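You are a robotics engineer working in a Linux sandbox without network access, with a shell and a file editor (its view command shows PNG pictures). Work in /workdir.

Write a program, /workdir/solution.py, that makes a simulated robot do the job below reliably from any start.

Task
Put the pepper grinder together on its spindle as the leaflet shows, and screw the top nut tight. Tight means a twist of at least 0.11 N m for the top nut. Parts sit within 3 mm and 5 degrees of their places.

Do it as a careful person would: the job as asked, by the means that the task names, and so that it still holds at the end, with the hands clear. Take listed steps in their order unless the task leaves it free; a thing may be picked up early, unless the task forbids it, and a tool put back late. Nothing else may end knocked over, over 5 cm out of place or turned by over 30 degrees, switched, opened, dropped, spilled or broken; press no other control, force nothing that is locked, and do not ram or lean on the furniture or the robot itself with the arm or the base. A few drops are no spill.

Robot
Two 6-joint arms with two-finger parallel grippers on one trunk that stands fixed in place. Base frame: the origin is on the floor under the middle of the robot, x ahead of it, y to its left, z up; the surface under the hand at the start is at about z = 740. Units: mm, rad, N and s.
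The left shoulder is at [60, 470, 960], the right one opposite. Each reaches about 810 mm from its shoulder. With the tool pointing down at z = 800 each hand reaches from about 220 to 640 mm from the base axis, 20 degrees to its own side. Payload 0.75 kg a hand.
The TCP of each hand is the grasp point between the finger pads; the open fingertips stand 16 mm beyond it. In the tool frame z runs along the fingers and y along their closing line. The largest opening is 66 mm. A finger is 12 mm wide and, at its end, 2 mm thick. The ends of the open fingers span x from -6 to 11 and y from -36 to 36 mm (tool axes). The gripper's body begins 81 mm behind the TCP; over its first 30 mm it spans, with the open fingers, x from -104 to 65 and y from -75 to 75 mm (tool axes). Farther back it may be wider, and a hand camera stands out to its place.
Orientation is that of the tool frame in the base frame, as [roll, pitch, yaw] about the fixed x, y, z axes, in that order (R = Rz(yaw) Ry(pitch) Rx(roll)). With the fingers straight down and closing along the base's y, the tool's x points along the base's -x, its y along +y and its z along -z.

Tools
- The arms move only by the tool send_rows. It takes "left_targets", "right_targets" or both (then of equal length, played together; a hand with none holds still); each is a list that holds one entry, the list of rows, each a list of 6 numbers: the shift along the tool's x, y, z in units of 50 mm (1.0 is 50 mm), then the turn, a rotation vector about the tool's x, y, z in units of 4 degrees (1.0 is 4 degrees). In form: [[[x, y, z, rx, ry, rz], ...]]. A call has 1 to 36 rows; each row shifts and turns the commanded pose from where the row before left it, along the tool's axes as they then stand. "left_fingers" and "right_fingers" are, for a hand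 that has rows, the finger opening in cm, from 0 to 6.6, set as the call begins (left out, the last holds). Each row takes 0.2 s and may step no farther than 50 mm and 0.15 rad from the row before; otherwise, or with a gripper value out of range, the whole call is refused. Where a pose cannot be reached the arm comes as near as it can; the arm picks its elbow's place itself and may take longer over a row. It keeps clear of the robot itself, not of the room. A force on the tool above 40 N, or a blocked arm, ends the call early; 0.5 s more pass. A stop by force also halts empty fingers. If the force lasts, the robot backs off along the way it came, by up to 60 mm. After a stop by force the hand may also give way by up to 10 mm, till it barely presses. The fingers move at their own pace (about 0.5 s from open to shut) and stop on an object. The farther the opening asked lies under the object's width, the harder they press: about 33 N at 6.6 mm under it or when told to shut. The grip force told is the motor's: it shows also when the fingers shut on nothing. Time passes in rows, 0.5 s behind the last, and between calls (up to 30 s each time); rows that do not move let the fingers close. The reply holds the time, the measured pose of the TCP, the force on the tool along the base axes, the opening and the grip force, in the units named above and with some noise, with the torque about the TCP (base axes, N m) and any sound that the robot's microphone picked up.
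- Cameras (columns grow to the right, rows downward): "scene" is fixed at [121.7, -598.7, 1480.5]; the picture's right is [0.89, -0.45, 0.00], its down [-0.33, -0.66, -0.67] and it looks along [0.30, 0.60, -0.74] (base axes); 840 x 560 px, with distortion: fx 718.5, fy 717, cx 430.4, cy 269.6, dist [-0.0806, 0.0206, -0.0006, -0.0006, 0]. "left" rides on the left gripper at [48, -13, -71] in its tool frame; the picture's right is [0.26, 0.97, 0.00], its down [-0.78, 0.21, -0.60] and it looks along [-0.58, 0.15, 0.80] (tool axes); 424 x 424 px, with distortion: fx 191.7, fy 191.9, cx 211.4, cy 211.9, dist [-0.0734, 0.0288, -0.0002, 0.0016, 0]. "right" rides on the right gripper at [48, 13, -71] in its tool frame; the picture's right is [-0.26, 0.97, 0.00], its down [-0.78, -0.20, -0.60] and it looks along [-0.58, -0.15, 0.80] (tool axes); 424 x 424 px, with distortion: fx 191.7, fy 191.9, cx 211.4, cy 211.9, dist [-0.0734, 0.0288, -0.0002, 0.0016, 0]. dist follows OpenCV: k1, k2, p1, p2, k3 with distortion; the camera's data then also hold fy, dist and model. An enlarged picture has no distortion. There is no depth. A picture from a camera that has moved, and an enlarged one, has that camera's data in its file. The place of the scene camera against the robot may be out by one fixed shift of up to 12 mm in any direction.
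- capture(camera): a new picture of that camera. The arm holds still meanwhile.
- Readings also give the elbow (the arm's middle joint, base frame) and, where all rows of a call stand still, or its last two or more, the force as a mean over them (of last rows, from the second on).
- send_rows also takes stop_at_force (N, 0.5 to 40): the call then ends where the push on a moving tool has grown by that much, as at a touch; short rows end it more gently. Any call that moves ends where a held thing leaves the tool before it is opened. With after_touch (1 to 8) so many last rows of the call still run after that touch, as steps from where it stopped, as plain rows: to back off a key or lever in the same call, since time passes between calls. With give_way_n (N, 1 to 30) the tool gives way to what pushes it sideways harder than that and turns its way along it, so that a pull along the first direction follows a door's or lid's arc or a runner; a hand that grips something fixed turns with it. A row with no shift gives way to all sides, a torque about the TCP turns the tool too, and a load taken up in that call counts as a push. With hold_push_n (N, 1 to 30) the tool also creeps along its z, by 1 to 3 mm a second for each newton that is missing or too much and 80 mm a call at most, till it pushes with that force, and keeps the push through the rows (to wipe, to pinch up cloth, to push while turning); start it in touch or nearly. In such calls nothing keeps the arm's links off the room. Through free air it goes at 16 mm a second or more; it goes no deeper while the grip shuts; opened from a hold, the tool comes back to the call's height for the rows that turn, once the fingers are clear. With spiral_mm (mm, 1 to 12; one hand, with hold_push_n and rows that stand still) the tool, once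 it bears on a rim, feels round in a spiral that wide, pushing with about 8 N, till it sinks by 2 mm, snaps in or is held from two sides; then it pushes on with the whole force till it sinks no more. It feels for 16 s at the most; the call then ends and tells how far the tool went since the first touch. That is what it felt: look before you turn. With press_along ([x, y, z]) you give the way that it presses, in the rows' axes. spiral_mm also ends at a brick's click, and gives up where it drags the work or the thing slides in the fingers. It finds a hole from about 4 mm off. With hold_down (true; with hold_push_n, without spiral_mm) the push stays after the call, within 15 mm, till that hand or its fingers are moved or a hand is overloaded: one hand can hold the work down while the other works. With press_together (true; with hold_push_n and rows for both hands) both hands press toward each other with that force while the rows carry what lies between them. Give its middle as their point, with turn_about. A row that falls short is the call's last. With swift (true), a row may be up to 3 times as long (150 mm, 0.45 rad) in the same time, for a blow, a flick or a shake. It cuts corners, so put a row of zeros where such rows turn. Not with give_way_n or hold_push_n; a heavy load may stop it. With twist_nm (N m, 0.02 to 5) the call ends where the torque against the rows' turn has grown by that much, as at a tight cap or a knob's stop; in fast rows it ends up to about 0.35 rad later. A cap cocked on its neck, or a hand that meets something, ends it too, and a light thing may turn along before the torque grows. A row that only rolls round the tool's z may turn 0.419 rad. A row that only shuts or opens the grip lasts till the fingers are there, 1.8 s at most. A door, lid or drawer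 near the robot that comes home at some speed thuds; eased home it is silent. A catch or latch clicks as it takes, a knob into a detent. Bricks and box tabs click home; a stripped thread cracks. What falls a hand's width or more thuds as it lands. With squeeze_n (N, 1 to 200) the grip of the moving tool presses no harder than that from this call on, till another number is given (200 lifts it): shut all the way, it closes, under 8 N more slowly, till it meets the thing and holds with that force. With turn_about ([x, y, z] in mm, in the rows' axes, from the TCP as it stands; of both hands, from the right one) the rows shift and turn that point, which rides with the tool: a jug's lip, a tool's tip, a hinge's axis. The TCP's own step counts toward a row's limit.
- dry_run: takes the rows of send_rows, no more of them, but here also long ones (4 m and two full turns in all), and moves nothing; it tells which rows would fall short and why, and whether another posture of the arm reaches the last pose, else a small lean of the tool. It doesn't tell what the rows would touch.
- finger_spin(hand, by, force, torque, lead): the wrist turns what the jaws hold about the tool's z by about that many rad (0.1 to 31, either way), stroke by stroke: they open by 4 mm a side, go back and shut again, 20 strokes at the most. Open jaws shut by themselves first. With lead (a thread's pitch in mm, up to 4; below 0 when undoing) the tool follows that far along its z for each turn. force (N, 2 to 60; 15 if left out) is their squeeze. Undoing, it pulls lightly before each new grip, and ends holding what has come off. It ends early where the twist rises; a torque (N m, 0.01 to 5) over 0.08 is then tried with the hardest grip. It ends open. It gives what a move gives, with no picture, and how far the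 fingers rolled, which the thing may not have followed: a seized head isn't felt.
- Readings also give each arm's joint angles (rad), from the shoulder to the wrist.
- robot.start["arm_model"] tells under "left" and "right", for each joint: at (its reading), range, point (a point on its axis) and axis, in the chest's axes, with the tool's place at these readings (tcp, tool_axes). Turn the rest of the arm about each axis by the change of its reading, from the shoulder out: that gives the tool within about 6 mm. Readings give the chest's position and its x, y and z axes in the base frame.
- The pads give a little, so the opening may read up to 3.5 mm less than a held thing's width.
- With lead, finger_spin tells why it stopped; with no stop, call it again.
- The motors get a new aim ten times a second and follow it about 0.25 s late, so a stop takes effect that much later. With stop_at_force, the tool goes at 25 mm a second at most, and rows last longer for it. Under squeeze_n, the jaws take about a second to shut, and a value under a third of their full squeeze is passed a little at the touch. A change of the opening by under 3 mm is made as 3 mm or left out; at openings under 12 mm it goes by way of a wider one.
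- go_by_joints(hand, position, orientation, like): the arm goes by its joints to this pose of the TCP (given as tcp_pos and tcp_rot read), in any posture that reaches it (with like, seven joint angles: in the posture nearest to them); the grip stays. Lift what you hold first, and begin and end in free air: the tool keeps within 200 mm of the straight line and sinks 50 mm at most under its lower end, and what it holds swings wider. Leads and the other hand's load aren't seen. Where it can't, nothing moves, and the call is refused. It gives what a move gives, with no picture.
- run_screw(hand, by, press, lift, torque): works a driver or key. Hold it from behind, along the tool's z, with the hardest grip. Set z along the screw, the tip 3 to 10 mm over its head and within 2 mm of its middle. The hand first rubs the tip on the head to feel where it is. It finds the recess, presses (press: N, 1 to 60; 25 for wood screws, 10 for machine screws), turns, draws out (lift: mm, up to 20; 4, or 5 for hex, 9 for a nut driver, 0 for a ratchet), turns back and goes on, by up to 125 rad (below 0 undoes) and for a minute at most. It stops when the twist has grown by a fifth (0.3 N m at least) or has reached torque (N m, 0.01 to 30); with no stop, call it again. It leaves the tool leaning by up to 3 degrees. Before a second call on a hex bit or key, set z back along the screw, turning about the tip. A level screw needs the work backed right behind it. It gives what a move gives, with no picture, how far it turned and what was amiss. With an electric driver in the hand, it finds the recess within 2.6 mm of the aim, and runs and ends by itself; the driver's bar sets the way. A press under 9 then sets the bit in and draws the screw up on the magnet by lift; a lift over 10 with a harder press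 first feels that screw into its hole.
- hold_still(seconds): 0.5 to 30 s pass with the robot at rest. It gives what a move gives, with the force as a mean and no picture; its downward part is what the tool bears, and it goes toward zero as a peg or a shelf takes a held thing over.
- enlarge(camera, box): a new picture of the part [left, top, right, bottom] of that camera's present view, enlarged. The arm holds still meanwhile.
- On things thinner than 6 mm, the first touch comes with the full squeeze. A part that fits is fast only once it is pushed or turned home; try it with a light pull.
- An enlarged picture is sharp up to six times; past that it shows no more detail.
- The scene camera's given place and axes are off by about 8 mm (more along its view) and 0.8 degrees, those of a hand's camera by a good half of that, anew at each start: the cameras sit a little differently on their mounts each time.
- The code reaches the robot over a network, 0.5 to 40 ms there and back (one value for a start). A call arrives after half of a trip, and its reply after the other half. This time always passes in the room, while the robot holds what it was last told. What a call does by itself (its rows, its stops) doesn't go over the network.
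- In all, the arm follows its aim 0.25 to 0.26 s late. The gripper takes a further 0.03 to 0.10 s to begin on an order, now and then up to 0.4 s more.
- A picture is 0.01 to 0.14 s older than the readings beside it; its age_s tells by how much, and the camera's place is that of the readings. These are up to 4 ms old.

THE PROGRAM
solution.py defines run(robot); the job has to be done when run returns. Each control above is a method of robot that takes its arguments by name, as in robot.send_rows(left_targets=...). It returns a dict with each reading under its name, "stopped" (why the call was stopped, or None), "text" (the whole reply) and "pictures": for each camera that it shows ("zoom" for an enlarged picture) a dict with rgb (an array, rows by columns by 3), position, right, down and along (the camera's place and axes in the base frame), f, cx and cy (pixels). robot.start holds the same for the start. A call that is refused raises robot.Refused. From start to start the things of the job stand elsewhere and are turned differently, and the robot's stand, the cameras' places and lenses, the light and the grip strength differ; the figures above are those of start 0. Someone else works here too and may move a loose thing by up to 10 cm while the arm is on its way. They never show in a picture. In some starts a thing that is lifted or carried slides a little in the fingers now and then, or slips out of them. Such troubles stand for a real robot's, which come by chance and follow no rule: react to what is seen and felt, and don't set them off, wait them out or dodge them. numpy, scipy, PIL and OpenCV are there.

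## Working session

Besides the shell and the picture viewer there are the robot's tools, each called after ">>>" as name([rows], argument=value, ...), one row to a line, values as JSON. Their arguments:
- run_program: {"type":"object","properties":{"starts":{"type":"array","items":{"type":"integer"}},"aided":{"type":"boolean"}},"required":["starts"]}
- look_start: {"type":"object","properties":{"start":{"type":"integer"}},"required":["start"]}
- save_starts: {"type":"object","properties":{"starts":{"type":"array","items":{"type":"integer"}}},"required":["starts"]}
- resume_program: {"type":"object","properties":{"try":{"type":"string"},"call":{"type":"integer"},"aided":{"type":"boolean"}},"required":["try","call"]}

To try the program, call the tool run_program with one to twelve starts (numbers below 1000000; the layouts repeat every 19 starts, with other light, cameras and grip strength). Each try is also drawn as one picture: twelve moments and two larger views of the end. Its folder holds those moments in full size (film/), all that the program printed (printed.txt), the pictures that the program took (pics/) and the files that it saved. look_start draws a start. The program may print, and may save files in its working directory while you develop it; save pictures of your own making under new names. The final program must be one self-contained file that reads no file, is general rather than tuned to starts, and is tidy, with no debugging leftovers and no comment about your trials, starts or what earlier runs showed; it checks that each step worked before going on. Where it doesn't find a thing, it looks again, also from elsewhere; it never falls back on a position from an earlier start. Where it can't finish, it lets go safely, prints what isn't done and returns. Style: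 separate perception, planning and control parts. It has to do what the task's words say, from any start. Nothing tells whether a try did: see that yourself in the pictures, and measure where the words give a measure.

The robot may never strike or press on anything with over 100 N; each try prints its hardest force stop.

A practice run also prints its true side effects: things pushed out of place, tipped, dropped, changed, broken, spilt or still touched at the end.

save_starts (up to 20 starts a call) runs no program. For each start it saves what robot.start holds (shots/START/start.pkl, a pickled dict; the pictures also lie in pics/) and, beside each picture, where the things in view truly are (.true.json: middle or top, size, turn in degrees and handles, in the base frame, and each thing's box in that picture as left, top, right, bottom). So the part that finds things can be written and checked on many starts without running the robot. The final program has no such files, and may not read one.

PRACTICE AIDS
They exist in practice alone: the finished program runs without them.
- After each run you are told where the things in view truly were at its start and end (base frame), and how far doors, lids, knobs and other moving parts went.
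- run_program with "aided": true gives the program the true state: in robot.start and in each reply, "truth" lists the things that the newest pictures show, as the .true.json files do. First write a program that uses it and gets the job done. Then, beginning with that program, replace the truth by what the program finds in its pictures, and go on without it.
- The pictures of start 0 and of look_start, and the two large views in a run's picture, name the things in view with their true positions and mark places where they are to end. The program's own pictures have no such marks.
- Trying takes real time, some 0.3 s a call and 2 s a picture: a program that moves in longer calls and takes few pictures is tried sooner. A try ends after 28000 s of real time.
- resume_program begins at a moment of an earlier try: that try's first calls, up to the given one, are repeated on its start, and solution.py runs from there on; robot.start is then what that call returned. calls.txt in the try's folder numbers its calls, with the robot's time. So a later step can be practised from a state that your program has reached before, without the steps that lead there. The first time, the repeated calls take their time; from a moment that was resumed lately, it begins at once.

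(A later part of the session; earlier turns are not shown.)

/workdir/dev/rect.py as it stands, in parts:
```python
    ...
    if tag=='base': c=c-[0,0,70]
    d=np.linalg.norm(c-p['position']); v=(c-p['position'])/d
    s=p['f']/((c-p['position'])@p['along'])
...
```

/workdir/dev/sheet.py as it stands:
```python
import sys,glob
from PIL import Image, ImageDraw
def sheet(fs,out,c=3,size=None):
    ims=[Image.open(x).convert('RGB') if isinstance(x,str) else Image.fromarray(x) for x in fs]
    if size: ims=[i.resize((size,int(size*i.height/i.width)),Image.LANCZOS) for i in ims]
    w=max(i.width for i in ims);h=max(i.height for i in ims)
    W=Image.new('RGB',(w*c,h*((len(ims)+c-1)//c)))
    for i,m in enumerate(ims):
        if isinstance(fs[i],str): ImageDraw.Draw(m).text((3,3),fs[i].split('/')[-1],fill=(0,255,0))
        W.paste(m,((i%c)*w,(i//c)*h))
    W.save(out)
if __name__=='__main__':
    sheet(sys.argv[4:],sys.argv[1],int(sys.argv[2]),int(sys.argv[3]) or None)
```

>>> run_program(starts=[0,3,6,15], aided=true)

```text
start 0: the program ran to its end; ended at 145 s after 120 calls; force stops 0; side effects: none; picture: runs/005_start0/film.png
truly, at the start (base frame, mm): pepper grinder foot middle [365.0, -232.0, 823.0], turned 71.0 degrees; cone burr middle [375.0, 82.0, 749.0], turned -31.0 degrees; ring burr middle [383.0, 151.0, 748.0], turned 47.0 degrees; spindle bush middle [439.0, 180.0, 752.0], turned -103.0 degrees; pepper grinder barrel middle [354.0, -19.0, 787.0], turned 121.0 degrees; spindle guide middle [459.0, -281.0, 747.0], turned -118.0 degrees; pepper grinder head middle [455.0, -135.0, 756.0], turned -163.0 degrees; brass collar middle [534.0, 24.0, 744.0], turned -46.0 degrees; top nut middle [462.0, -17.0, 750.0], turned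 127.0 degrees; leaflet middle [674.0, -165.0, 873.0], turned -90.0 degrees
truly, at the end (base frame, mm): pepper grinder foot middle [365.0, -232.0, 823.0], turned 71.0 degrees; cone burr middle [375.0, 82.0, 749.0], turned -31.0 degrees; ring burr middle [383.0, 151.0, 748.0], turned 47.0 degrees; spindle bush middle [439.0, 180.0, 752.0], turned -103.0 degrees; pepper grinder barrel middle [322.0, -71.0, 787.0], turned 122.0 degrees; spindle guide middle [459.0, -281.0, 747.0], turned -118.0 degrees; pepper grinder head middle [455.0, -135.0, 756.0], turned -163.0 degrees; brass collar middle [534.0, 24.0, 744.0], turned -46.0 degrees; top nut middle [462.0, -17.0, 750.0], turned 127.0 degrees
 left t 2.1 cmd [ 250.  420. 1060.] err [ 0.9 -0.7 -3.2] rot [-0.72 -0.23  0.03] F [6.8, -1.6, 2.7] op 66.0 0.0 
 right t 3.9 cmd [ 250. -420. 1060.] err [ 1.5 -0.7 -2.6] rot [0.09 0.11 0.03] F [5.4, 1.4, 3.5] op 66.0 0.0 
 left t 68.3 cmd [ 250.  420. 1060.] err [ 1.3 -0.6 -0.6] rot [-0.72 -0.4  -0.04] F [6.3, -1.3, 3.1] op 66.0 0.2 
 right t 144.6 cmd [ 250. -420. 1060.] err [0.7 1.  0. ] rot [0.61 0.   0.09] F [5.7, 1.8, 1.6] op 66.0 0.0

start 3: the program ran to its end; ended at 164 s after 132 calls; force stops 0; side effects: none; picture: runs/005_start3/film.png
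truly, at the start (base frame, mm): pepper grinder foot middle [451.0, -107.0, 823.0], turned 143.0 degrees; cone burr middle [337.0, -277.0, 749.0], turned -127.0 degrees; ring burr middle [452.0, 137.0, 748.0], turned -158.0 degrees; spindle bush middle [345.0, -21.0, 752.0], turned -116.0 degrees; pepper grinder barrel middle [332.0, 124.0, 787.0], turned -81.0 degrees; spindle guide middle [342.0, -117.0, 747.0], turned 50.0 degrees; pepper grinder head middle [408.0, 24.0, 756.0], turned 157.0 degrees; brass collar middle [479.0, -4.0, 744.0], turned 5.0 degrees; top nut middle [428.0, -315.0, 750.0], turned -94.0 degrees; leaflet middle [674.0, -115.0, 873.0], turned -90.0 degrees; leaflet middle [666.0, 310.0, 873.0], turned 90.0 degrees
truly, at the end (base frame, mm): pepper grinder foot middle [451.0, -107.0, 823.0], turned 143.0 degrees; cone burr middle [337.0, -277.0, 749.0], turned -127.0 degrees; ring burr middle [452.0, 137.0, 748.0], turned -158.0 degrees; spindle bush middle [345.0, -21.0, 752.0], turned -116.0 degrees; pepper grinder barrel middle [332.0, 124.0, 787.0], turned -81.0 degrees; spindle guide middle [342.0, -117.0, 747.0], turned 50.0 degrees; pepper grinder head middle [408.0, 24.0, 756.0], turned 157.0 degrees; brass collar middle [479.0, -4.0, 744.0], turned 5.0 degrees; top nut middle [428.0, -315.0, 750.0], turned -94.0 degrees
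 left t 2.2 cmd [ 250.  420. 1060.] err [ 0.7 -0.6 -0.8] rot [-0.72 -0.29 -0.03] F [7.1, -1.3, 3.5] op 65.9 0.1 
 right t 3.9 cmd [ 250. -420. 1060.] err [ 1.9  0.7 -0.8] rot [ 0.49 -0.52 -0.09] F [6.6, 1.7, 2.6] op 65.9 0.1 
 left t 76.6 cmd [ 250.  420. 1060.] err [ 0.8 -2.2  0.6] rot [-0.84 -0.4   0.03] F [5.7, -2.0, 4.3] op 65.9 0.0 
 right t 164.0 cmd [ 250. -420. 1060.] err [1.1 1.9 0.6] rot [ 0.49 -0.17  0.44] F [5.8, 1.8, 1.2] op 65.9 0.2

start 6: the program ran to its end; ended at 153 s after 124 calls; force stops 0; side effects: none; picture: runs/005_start6/film.png
truly, at the start (base frame, mm): pepper grinder foot middle [410.0, -124.0, 823.0], turned 58.0 degrees; cone burr middle [481.0, 39.0, 749.0], turned 88.0 degrees; ring burr middle [425.0, -204.0, 748.0], turned 172.0 degrees; spindle bush middle [392.0, 3.0, 752.0], turned 57.0 degrees; pepper grinder barrel middle [428.0, 124.0, 787.0], turned 63.0 degrees; spindle guide middle [313.0, -176.0, 747.0], turned -150.0 degrees; pepper grinder head middle [384.0, 265.0, 756.0], turned -160.0 degrees; brass collar middle [481.0, -112.0, 744.0], turned 150.0 degrees; top nut middle [487.0, -34.0, 750.0], turned 3.0 degrees; leaflet middle [674.0, -65.0, 873.0], turned -90.0 degrees; leaflet middle [666.0, 360.0, 873.0], turned 90.0 degrees
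truly, at the end (base frame, mm): pepper grinder foot middle [410.0, -124.0, 823.0], turned 58.0 degrees; cone burr middle [481.0, 39.0, 749.0], turned 88.0 degrees; ring burr middle [425.0, -204.0, 748.0], turned 172.0 degrees; spindle bush middle [392.0, 3.0, 752.0], turned 57.0 degrees; pepper grinder barrel middle [428.0, 124.0, 787.0], turned 63.0 degrees; spindle guide middle [313.0, -176.0, 747.0], turned -150.0 degrees; pepper grinder head middle [384.0, 265.0, 756.0], turned -160.0 degrees; brass collar middle [481.0, -112.0, 744.0], turned 150.0 degrees; top nut middle [487.0, -34.0, 750.0], turned 3.0 degrees
 left t 1.9 cmd [ 250.  420. 1060.] err [ 6.4  0.3 -0.1] rot [-0.38 -0.23  0.09] F [6.4, -1.2, 4.4] op 66.0 0.1 
 right t 3.7 cmd [ 250. -420. 1060.] err [2.3 3.  1.2] rot [ 0.49 -0.29 -0.09] F [5.3, 1.4, 2.8] op 66.0 0.1 
 left t 69.0 cmd [ 250.  420. 1060.] err [ 3.5 -4.9  2.5] rot [-0.72 -0.57 -0.15] F [6.2, -2.7, 5.0] op 66.0 0.1 
 right t 153.0 cmd [ 250. -420. 1060.] err [ 0.7  0.6 -1.8] rot [ 0.84 -0.4   0.5 ] F [7.0, 1.5, 3.9] op 66.0 0.0

start 15: the program ran to its end; ended at 158 s after 128 calls; force stops 0; side effects: none; picture: runs/005_start15/film.png
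truly, at the start (base frame, mm): pepper grinder foot middle [370.0, -146.0, 823.0], turned -6.0 degrees; cone burr middle [327.0, 167.0, 749.0], turned -135.0 degrees; ring burr middle [511.0, -186.0, 748.0], turned 136.0 degrees; spindle bush middle [457.0, 250.0, 752.0], turned -142.0 degrees; pepper grinder barrel middle [431.0, 32.0, 787.0], turned -170.0 degrees; spindle guide middle [360.0, -32.0, 747.0], turned 179.0 degrees; pepper grinder head middle [336.0, 46.0, 756.0], turned -54.0 degrees; brass collar middle [299.0, -32.0, 744.0], turned -138.0 degrees; top nut middle [506.0, 49.0, 750.0], turned -28.0 degrees; leaflet middle [674.0, -15.0, 873.0], turned -90.0 degrees
truly, at the end (base frame, mm): pepper grinder foot middle [370.0, -146.0, 823.0], turned -6.0 degrees; cone burr middle [327.0, 167.0, 749.0], turned -135.0 degrees; ring burr middle [511.0, -186.0, 748.0], turned 136.0 degrees; spindle bush middle [457.0, 250.0, 752.0], turned -142.0 degrees; pepper grinder barrel middle [431.0, 32.0, 787.0], turned -170.0 degrees; spindle guide middle [360.0, -32.0, 747.0], turned 179.0 degrees; pepper grinder head middle [336.0, 46.0, 756.0], turned -54.0 degrees; brass collar middle [299.0, -32.0, 744.0], turned -138.0 degrees; top nut middle [506.0, 49.0, 750.0], turned -28.0 degrees
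 left t 2.6 cmd [ 250.  420. 1060.] err [ 1.   0.2 -2.6] rot [-0.78 -0.4  -0.15] F [7.1, -2.3, 2.6] op 66.0 0.2 
 right t 4.3 cmd [ 250. -420. 1060.] err [3.5 0.6 1.8] rot [ 0.21 -0.4   0.09] F [5.1, 2.1, 2.9] op 66.0 0.1 
 left t 74.7 cmd [ 250.  420. 1060.] err [ 2.1  0.8 -1.6] rot [-0.38  0.   -0.32] F [5.2, -1.1, 0.0] op 66.0 0.1 
 right t 158.4 cmd [ 250. -420. 1060.] err [ 4.  -0.6  2.6] rot [ 0.66 -0.92 -0.03] F [7.0, 2.0, 2.8] op 66.0 0.0
```

```bash
cd /workdir; ls runs; du -sh runs; df -h . | tail -1
```

```text
002_start13
003_start0
004_start18
005_start0
005_start15
005_start3
005_start6
273M	runs
/dev/vda        252G  1.7G   80G   3% /
```

```bash
cd /workdir; python3 - <<'EOF'
import pickle,sys
sys.path.insert(0,'dev')
from sheet import sheet
ims=[]
for s in (0,3,6,15):
    D=pickle.load(open(f'runs/005_start{s}/log.pkl','rb'))
    L=[l['pic']['rgb'] for l in D['log'] if l['kind']=='pic' and l['tag']=='survey']
    ims+=[L[0],L[2],L[5],L[3]]
sheet(ims,'view/a.png',4)
EOF
```

```text
(no output)
```

View /workdir/view/a.png

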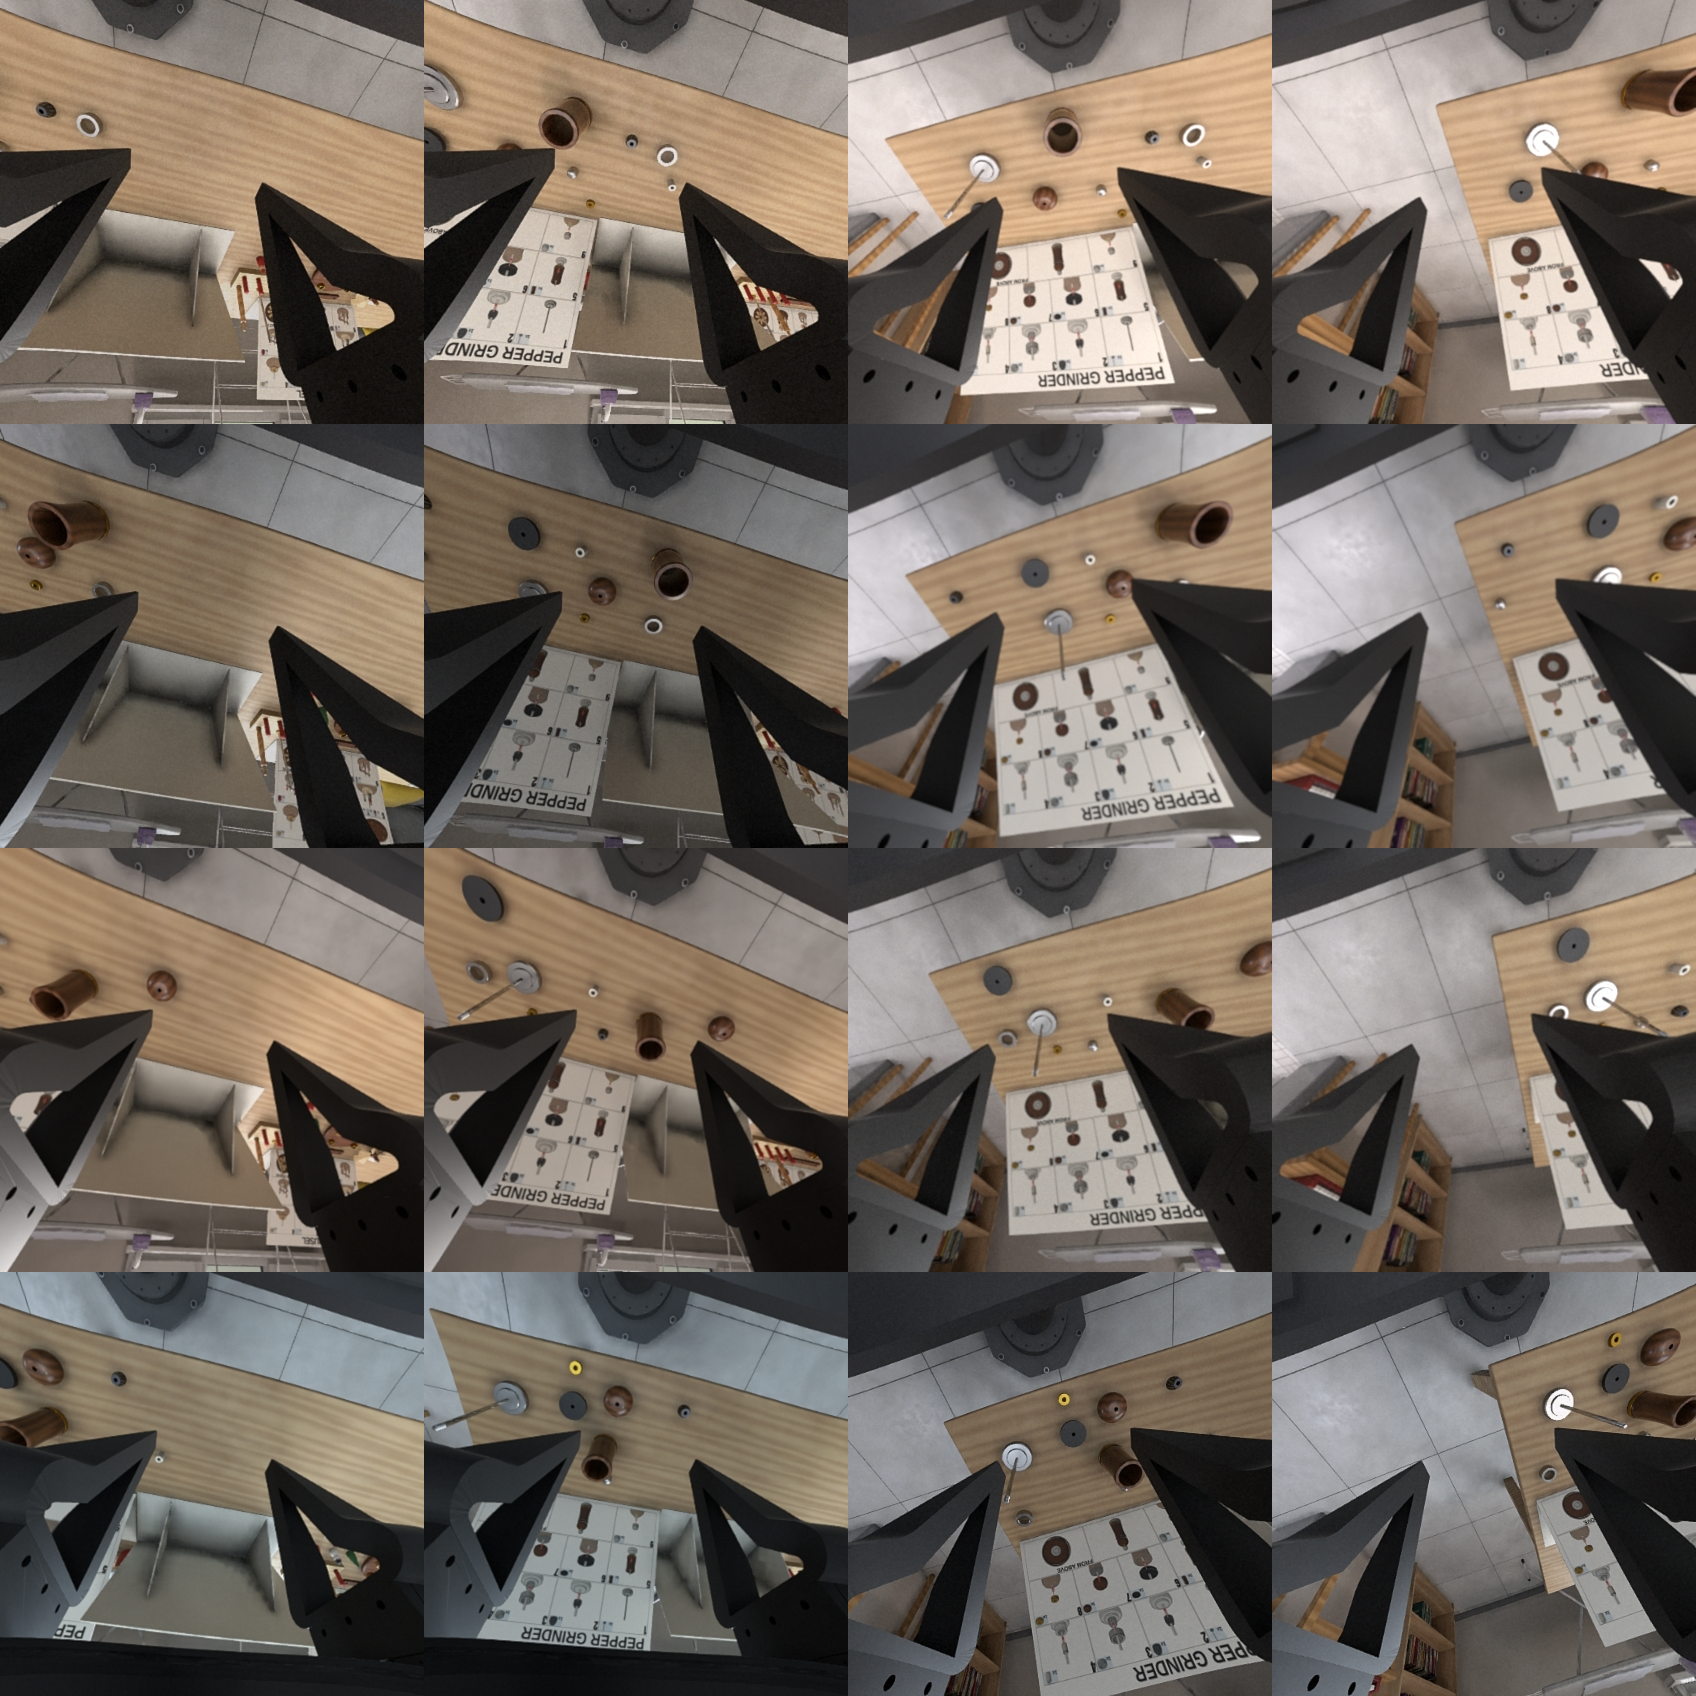

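```bash
cd /workdir; cat > dev/vis.py <<'EOF'
import numpy as np, cv2
from scipy.spatial.transform import Rotation as Rot
def unit(v): 
    v=np.asarray(v,float); return v/np.linalg.norm(v,axis=-1,keepdims=True)
def ortho(M):
    u,_,v=np.linalg.svd(M); return u@v
class Pic:
    def __init__(s,p):
        s.rgb=p['rgb']; s.f=np.array([p['f'],p.get('fy',p['f'])]); s.c=np.array([p['cx'],p['cy']])
        s.dist=np.array(p.get('dist',np.zeros(5)),float)
        s.pos=np.array(p['position'],float); s.R=ortho(np.array([p['right'],p['down'],p['along']]).T)
        s._img=None
    def project(s,X):
        z=np.maximum(X[...,2],1e-3); x=X[...,0]/z; y=X[...,1]/z
        k1,k2,p1,p2,_=s.dist; r2=np.minimum(x*x+y*y,4); g=1+k1*r2+k2*r2*r2
        return np.stack([x*g+2*p1*x*y+p2*(r2+2*x*x),y*g+p1*(r2+2*y*y)+2*p2*x*y],-1)*s.f+s.c
    def ray(s,uv):
        K=np.array([[s.f[0],0,s.c[0]],[0,s.f[1],s.c[1]],[0,0,1]])
        uv=np.asarray(uv,float)
        xy=cv2.undistortPoints(uv.reshape(-1,1,2),K,s.dist).reshape(uv.shape)
        return np.concatenate([xy,np.ones(uv.shape[:-1]+(1,))],-1)
    def img(s,blur=0.8):
        if s._img is None: s._img={}
        if blur not in s._img: s._img[blur]=np.log(cv2.GaussianBlur(s.rgb.astype(np.float32),(0,0),blur)+25)
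        return s._img[blur]
def sample(img,uv):
    uv=np.asarray(uv,np.float32)
    return cv2.remap(img,uv[...,0],uv[...,1],cv2.INTER_CUBIC,borderMode=cv2.BORDER_REPLICATE)
class Solid:
    """profile: (r,z,crease weight) from the bottom up the outside, over the top and down the bore"""
    def __init__(s,prof):
        a=np.array(prof,float); s.r,s.z,s.w=a.T
        d=np.diff(a[:,:2],axis=0); s.n=unit(np.c_[d[:,1],-d[:,0]]); s.len=np.linalg.norm(d,axis=1)
        s.h=s.z.max(); s.R=s.r.max()
        s.mask=np.zeros((int(s.h*10)+3,int(s.R*10)+3),np.uint8)
        cv2.fillPoly(s.mask,[np.round(a[:,:2]*10).astype(np.int32)],1)
        s.mask=cv2.erode(s.mask,np.ones((5,5),np.uint8))
        s.mask[0]=0
    def hides(s,P,eye):
        d=eye-P; L=np.linalg.norm(d,axis=1,keepdims=True)
        t=np.minimum(np.r_[0.6,np.linspace(0,1,60)[1:]**1.5*(s.h+2*s.R)][None],L)
        Q=P[:,None]+(d/L)[:,None]*t[...,None]
        i=np.clip(np.round(Q[...,2]*10),0,s.mask.shape[0]-1).astype(int); j=np.minimum(np.round(np.hypot(Q[...,0],Q[...,1])*10),s.mask.shape[1]-1).astype(int)
        return s.mask[i,j].any(1)
    def edges(s,rho,h,gap):
        """visible edge points, tangents and weights, the eye at (rho,0,h)"""
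        P=[];T=[];W=[]
        for i in range(1,len(s.r)-1):
            r,z=s.r[i],s.z[i]
            if r<0.5: continue
            n=int(np.clip(2*np.pi*r/gap,12,120)); ph=(np.arange(n)+0.5)*2*np.pi/n
            f0,f1=[(nr*(rho*np.cos(ph)-r)+nz*(h-z))>0 for nr,nz in s.n[i-1:i+1]]
            w=np.where(f0&f1,s.w[i],np.where(f0^f1,1.0,0))
            k=w>0; ph=ph[k]
            P.append(np.c_[r*np.cos(ph),r*np.sin(ph),np.full(len(ph),z)]); T.append(np.c_[-np.sin(ph),np.cos(ph),0*ph]); W.append(w[k])
        for i,(nr,nz) in enumerate(s.n):
            if nr<0.05: continue
            c=(s.r[i]-nz*(h-s.z[i])/nr)/max(rho,1e-6)
            if abs(c)>=1: continue
            fore=rho/np.hypot(rho,h-s.z[i])
            n=int(min(round(s.len[i]*fore/gap),40))
            if n<1: continue
            t=(np.arange(n)+0.5)/n; r=s.r[i]+t*(s.r[i+1]-s.r[i]); z=s.z[i]+t*(s.z[i+1]-s.z[i])
            for sn in (np.sqrt(1-c*c),-np.sqrt(1-c*c)):
                P.append(np.c_[r*c,r*sn,z]); T.append(np.tile([-nz*c,-nz*sn,nr],(n,1))); W.append(np.ones(n))
        P,T,W=np.vstack(P),np.vstack(T),np.concatenate(W)
        k=~s.hides(P,np.array([rho,0,h]))
        return P[k],T[k],W[k]
    def seen(s,o,a,gap):
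        """edges in camera coordinates for origin o and axis a"""
        h=-o@a; e=-o-h*a; rho=np.linalg.norm(e); ex=e/max(rho,1e-9)
        B=np.array([ex,np.cross(a,ex),a])
        P,T,W=s.edges(rho,h,gap)
        return P@B+o,T@B,W
def ring(ro,ri,h,c): return [(ri,0,0),(ro-c,0,.3),(ro,c,.3),(ro,h-c,.7),(ro-c,h,1),(ri+c,h,.7),(ri,h-c,1),(ri,0,0)]
PROF={
'foot':[(0,0,0),(28,0,.3),(29,1,.3),(29,12,.7),(27,14,1),(19,14,.7),(19,17.5,.7),(17.5,19,1),(3,19,0),(3,154,0),(3,165,.3),(1.8,167,1),(0,167,0)],
'cone':[(3.5,0,0),(11,0,1),(11,8,0),(7.5,18,.5),(3.5,18,1),(3.5,0,0)],
'ring':ring(18,12,16,.8),
'bush':ring(7.5,3.5,24,.6),
'barrel':[(20,0,0),(25,0,.3),(26.3,2.5,1),(26.3,8.5,1),(25,13,0),(25.5,16,0),(23.5,45,0),(23.5,60,0),(24.5,78,0),(26,90,0),(26,93,0),(24.3,95,.5),(20,95,1),(20,0,0)],
'guide':[(3.5,0,0),(17,0,0),(19.5,2.5,0),(19.5,7,0),(24.5,7,1),(24.5,15,.5),(3.5,15,1),(3.5,0,0)],
'head':[(3.5,0,0),(23,0,0),(25.5,4,0),(26,12,0),(23.5,21,0),(17.5,28,0),(9,32,0),(3.5,32,1),(3.5,0,0)],
'collar':ring(10,3.5,8,.6),
'nut':[(0,0,0),(9.5,0,.3),(10.3,.8,.3),(10.3,12,0),(8.5,17,0),(4.5,20,0),(0,20,0)]}
NAMES={'pepper grinder foot':'foot','cone burr':'cone','ring burr':'ring','spindle bush':'bush','pepper grinder barrel':'barrel','spindle guide':'guide','pepper grinder head':'head','brass collar':'collar','top nut':'nut'}
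SOL={k:Solid(v) for k,v in PROF.items()}
def profiles(pic,P,T,reach,blur=0.8):
    uv=pic.project(P); t=unit(pic.project(P+T*0.05)-uv); n=np.c_[t[:,1],-t[:,0]]
    step=max(0.5,blur/2); d=np.arange(-np.ceil(reach/step)-1,np.ceil(reach/step)+2)*step
    img=pic.img(blur)
    S=sum(sample(img,uv[:,None]+d[None,:,None]*n[:,None]+k*blur*t[:,None]) for k in (-2,0,2))/3
    g=np.linalg.norm(S[:,2:]-S[:,:-2],axis=2)/(2*step)*np.hypot(blur,1)
    return uv,n,d[1:-1],g
def peaks(d,g,floor=0.02):
    a,b,c=g[:,:-2],g[:,1:-1],g[:,2:]
    top=(b>a)&(b>=c)
    pos=d[1:-1]+(d[1]-d[0])*np.clip(0.5*(a-c)/np.minimum(a-2*b+c,-1e-9),-.5,.5)
    st=np.where(top,b*b/(b*b+(3*floor)**2),0)
    k=np.argsort(-st,axis=1)[:,:5]
    return np.take_along_axis(pos,k,1),np.take_along_axis(st,k,1)
def jac(pic,P,n,c):
    uv=pic.project(P); G=np.stack([((pic.project(P+e*0.01)-uv)*n).sum(1)/0.01 for e in np.eye(3)],1)
    return np.c_[G,np.cross(P-c,G)]
def anneal(J,pos,st,W,prior,x0,sigmas,xp=None):
    x=x0.copy(); xp=np.zeros(len(x)) if xp is None else xp
    for sg in sigmas:
        for _ in range(3):
            r=pos-(J@x)[:,None]; k=st*np.exp(-0.5*(r/sg)**2); tot=k.sum(1)
            w=W*tot/(tot+0.25)*st.max(1)**0.5/sg**2; m=(k*r).sum(1)/(tot+1e-9)
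            H=(J*w[:,None]).T@J
            x+=np.linalg.solve(H+prior,J.T@(w*m)-prior@(x-xp))
    return x,H,(W*k.max(1)).sum()/W.sum()
def draw(pic,P,img=None,scale=2,col=(0,255,0)):
    if img is None: img=cv2.resize(pic.rgb,None,fx=scale,fy=scale,interpolation=cv2.INTER_CUBIC)
    for u,v in (pic.project(P)+0.5)*scale-0.5:
        if 0<=u<img.shape[1] and 0<=v<img.shape[0]: cv2.circle(img,(int(round(u*16)),int(round(v*16))),10,col,-1,cv2.LINE_AA,4)
    return img
EOF
cat > dev/dims.py <<'EOF'
import pickle,sys
sys.path.insert(0,'dev')
from vis import *; from sheet import sheet
np.set_printoptions(precision=2,suppress=True,linewidth=170)
D=pickle.load(open('runs/004_start18/log.pkl','rb'))
T={NAMES.get(t['name']):t for t in D['start']['truth']}
out=[]
shift=None
for l in D['log']:
    if l['kind']!='pic' or l['tag'] in('hand','pepper grinder foot'): continue
    pic=Pic(l['pic']); n='foot' if l['tag'] in('tip','base') else NAMES[l['tag']]
    o=(np.r_[T[n]['centre'][:2],740]-pic.pos)@pic.R; a=pic.R[2].copy()
    S=SOL[n]
    # coarse shift
    P,Tn,W=S.seen(o,a,1.0); uv=pic.project(P); t=unit(pic.project(P+Tn*.05)-uv)
    im=pic.img(2.0); gx=cv2.Sobel(im,cv2.CV_32F,1,0)/8; gy=cv2.Sobel(im,cv2.CV_32F,0,1)/8
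    best=(-1,)
    for du in range(-120,121,3):
        q=np.round(uv[None]+np.stack([np.full(81,du),np.arange(-120,121,3)],1)[:,None]).astype(int)
        ok=(q[...,0]>=0)&(q[...,0]<840)&(q[...,1]>=0)&(q[...,1]<564); q=np.clip(q,0,[839,563])
        g=np.linalg.norm(gx[q[...,1],q[...,0]]*t[None,:,1:]-gy[q[...,1],q[...,0]]*t[None,:,:1],axis=2)
        sc=(g/(g+.03)*ok*W).sum(1); i=sc.argmax()
        if sc[i]>best[0]: best=(sc[i],du,-120+3*i)
    if l['tag']=='tip': print(best)
    o=o+np.r_[best[1:],0]*o[2]/pic.f[0]
    for it in range(3):
        P,Tn,W=S.seen(o,a,0.7); uv,nn,d,g=profiles(pic,P,Tn,8); pos,st=peaks(d,g)
        W=W*((uv>5)&(uv<[835,559])).all(1)
        J=jac(pic,P,nn,o)
        x,H,sc=anneal(J,pos,st,W,np.diag([1e-3,1e-3,1e3,1e7,1e7,1e4]),np.zeros(6),[4,2,1])
        o=o+x[:3]; a=Rot.from_rotvec(x[3:]).apply(a)
    print(n,best,sc)
    P,Tn,W=S.seen(o,a,1.2)
    k=4 if n not in('barrel',) else 2
    if n in('foot','guide','head'): k=2.5
    im=draw(pic,P,scale=k); c=pic.project(o+a*(S.h/2 if n!='foot' else (155 if l['tag']=='tip' else 12)))*k
    out.append(cv2.getRectSubPix(im,(820,820),tuple(c)))
sheet(out[:4],'view/a.png',2); sheet(out[4:],'view/b.png',2)
EOF
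python3 dev/dims.py
```

```text
(np.float64(52.396205182334675), 21, np.int64(30))
foot (np.float64(52.396205182334675), 21, np.int64(30)) 0.6447650533060303
foot (np.float64(352.88134483901956), 27, np.int64(27)) 0.7671385174478759
cone (np.float64(85.91259608147641), 21, np.int64(24)) 0.6322411369591459
ring (np.float64(263.89252336375296), 30, np.int64(30)) 0.5555660289380554
bush (np.float64(121.33971640560085), 33, np.int64(24)) 0.8297055527325762
barrel (np.float64(432.85257596522695), 18, np.int64(21)) 0.5996638318685793
guide (np.float64(171.9641882031088), 33, np.int64(24)) 0.7282514383896038
head (np.float64(129.61639725880968), 30, np.int64(21)) 0.4169982121714011
collar (np.float64(136.70440573881382), 42, np.int64(30)) 0.7952213188255343
nut (np.float64(65.29732917857343), 48, np.int64(33)) 0.5749901736159442
```

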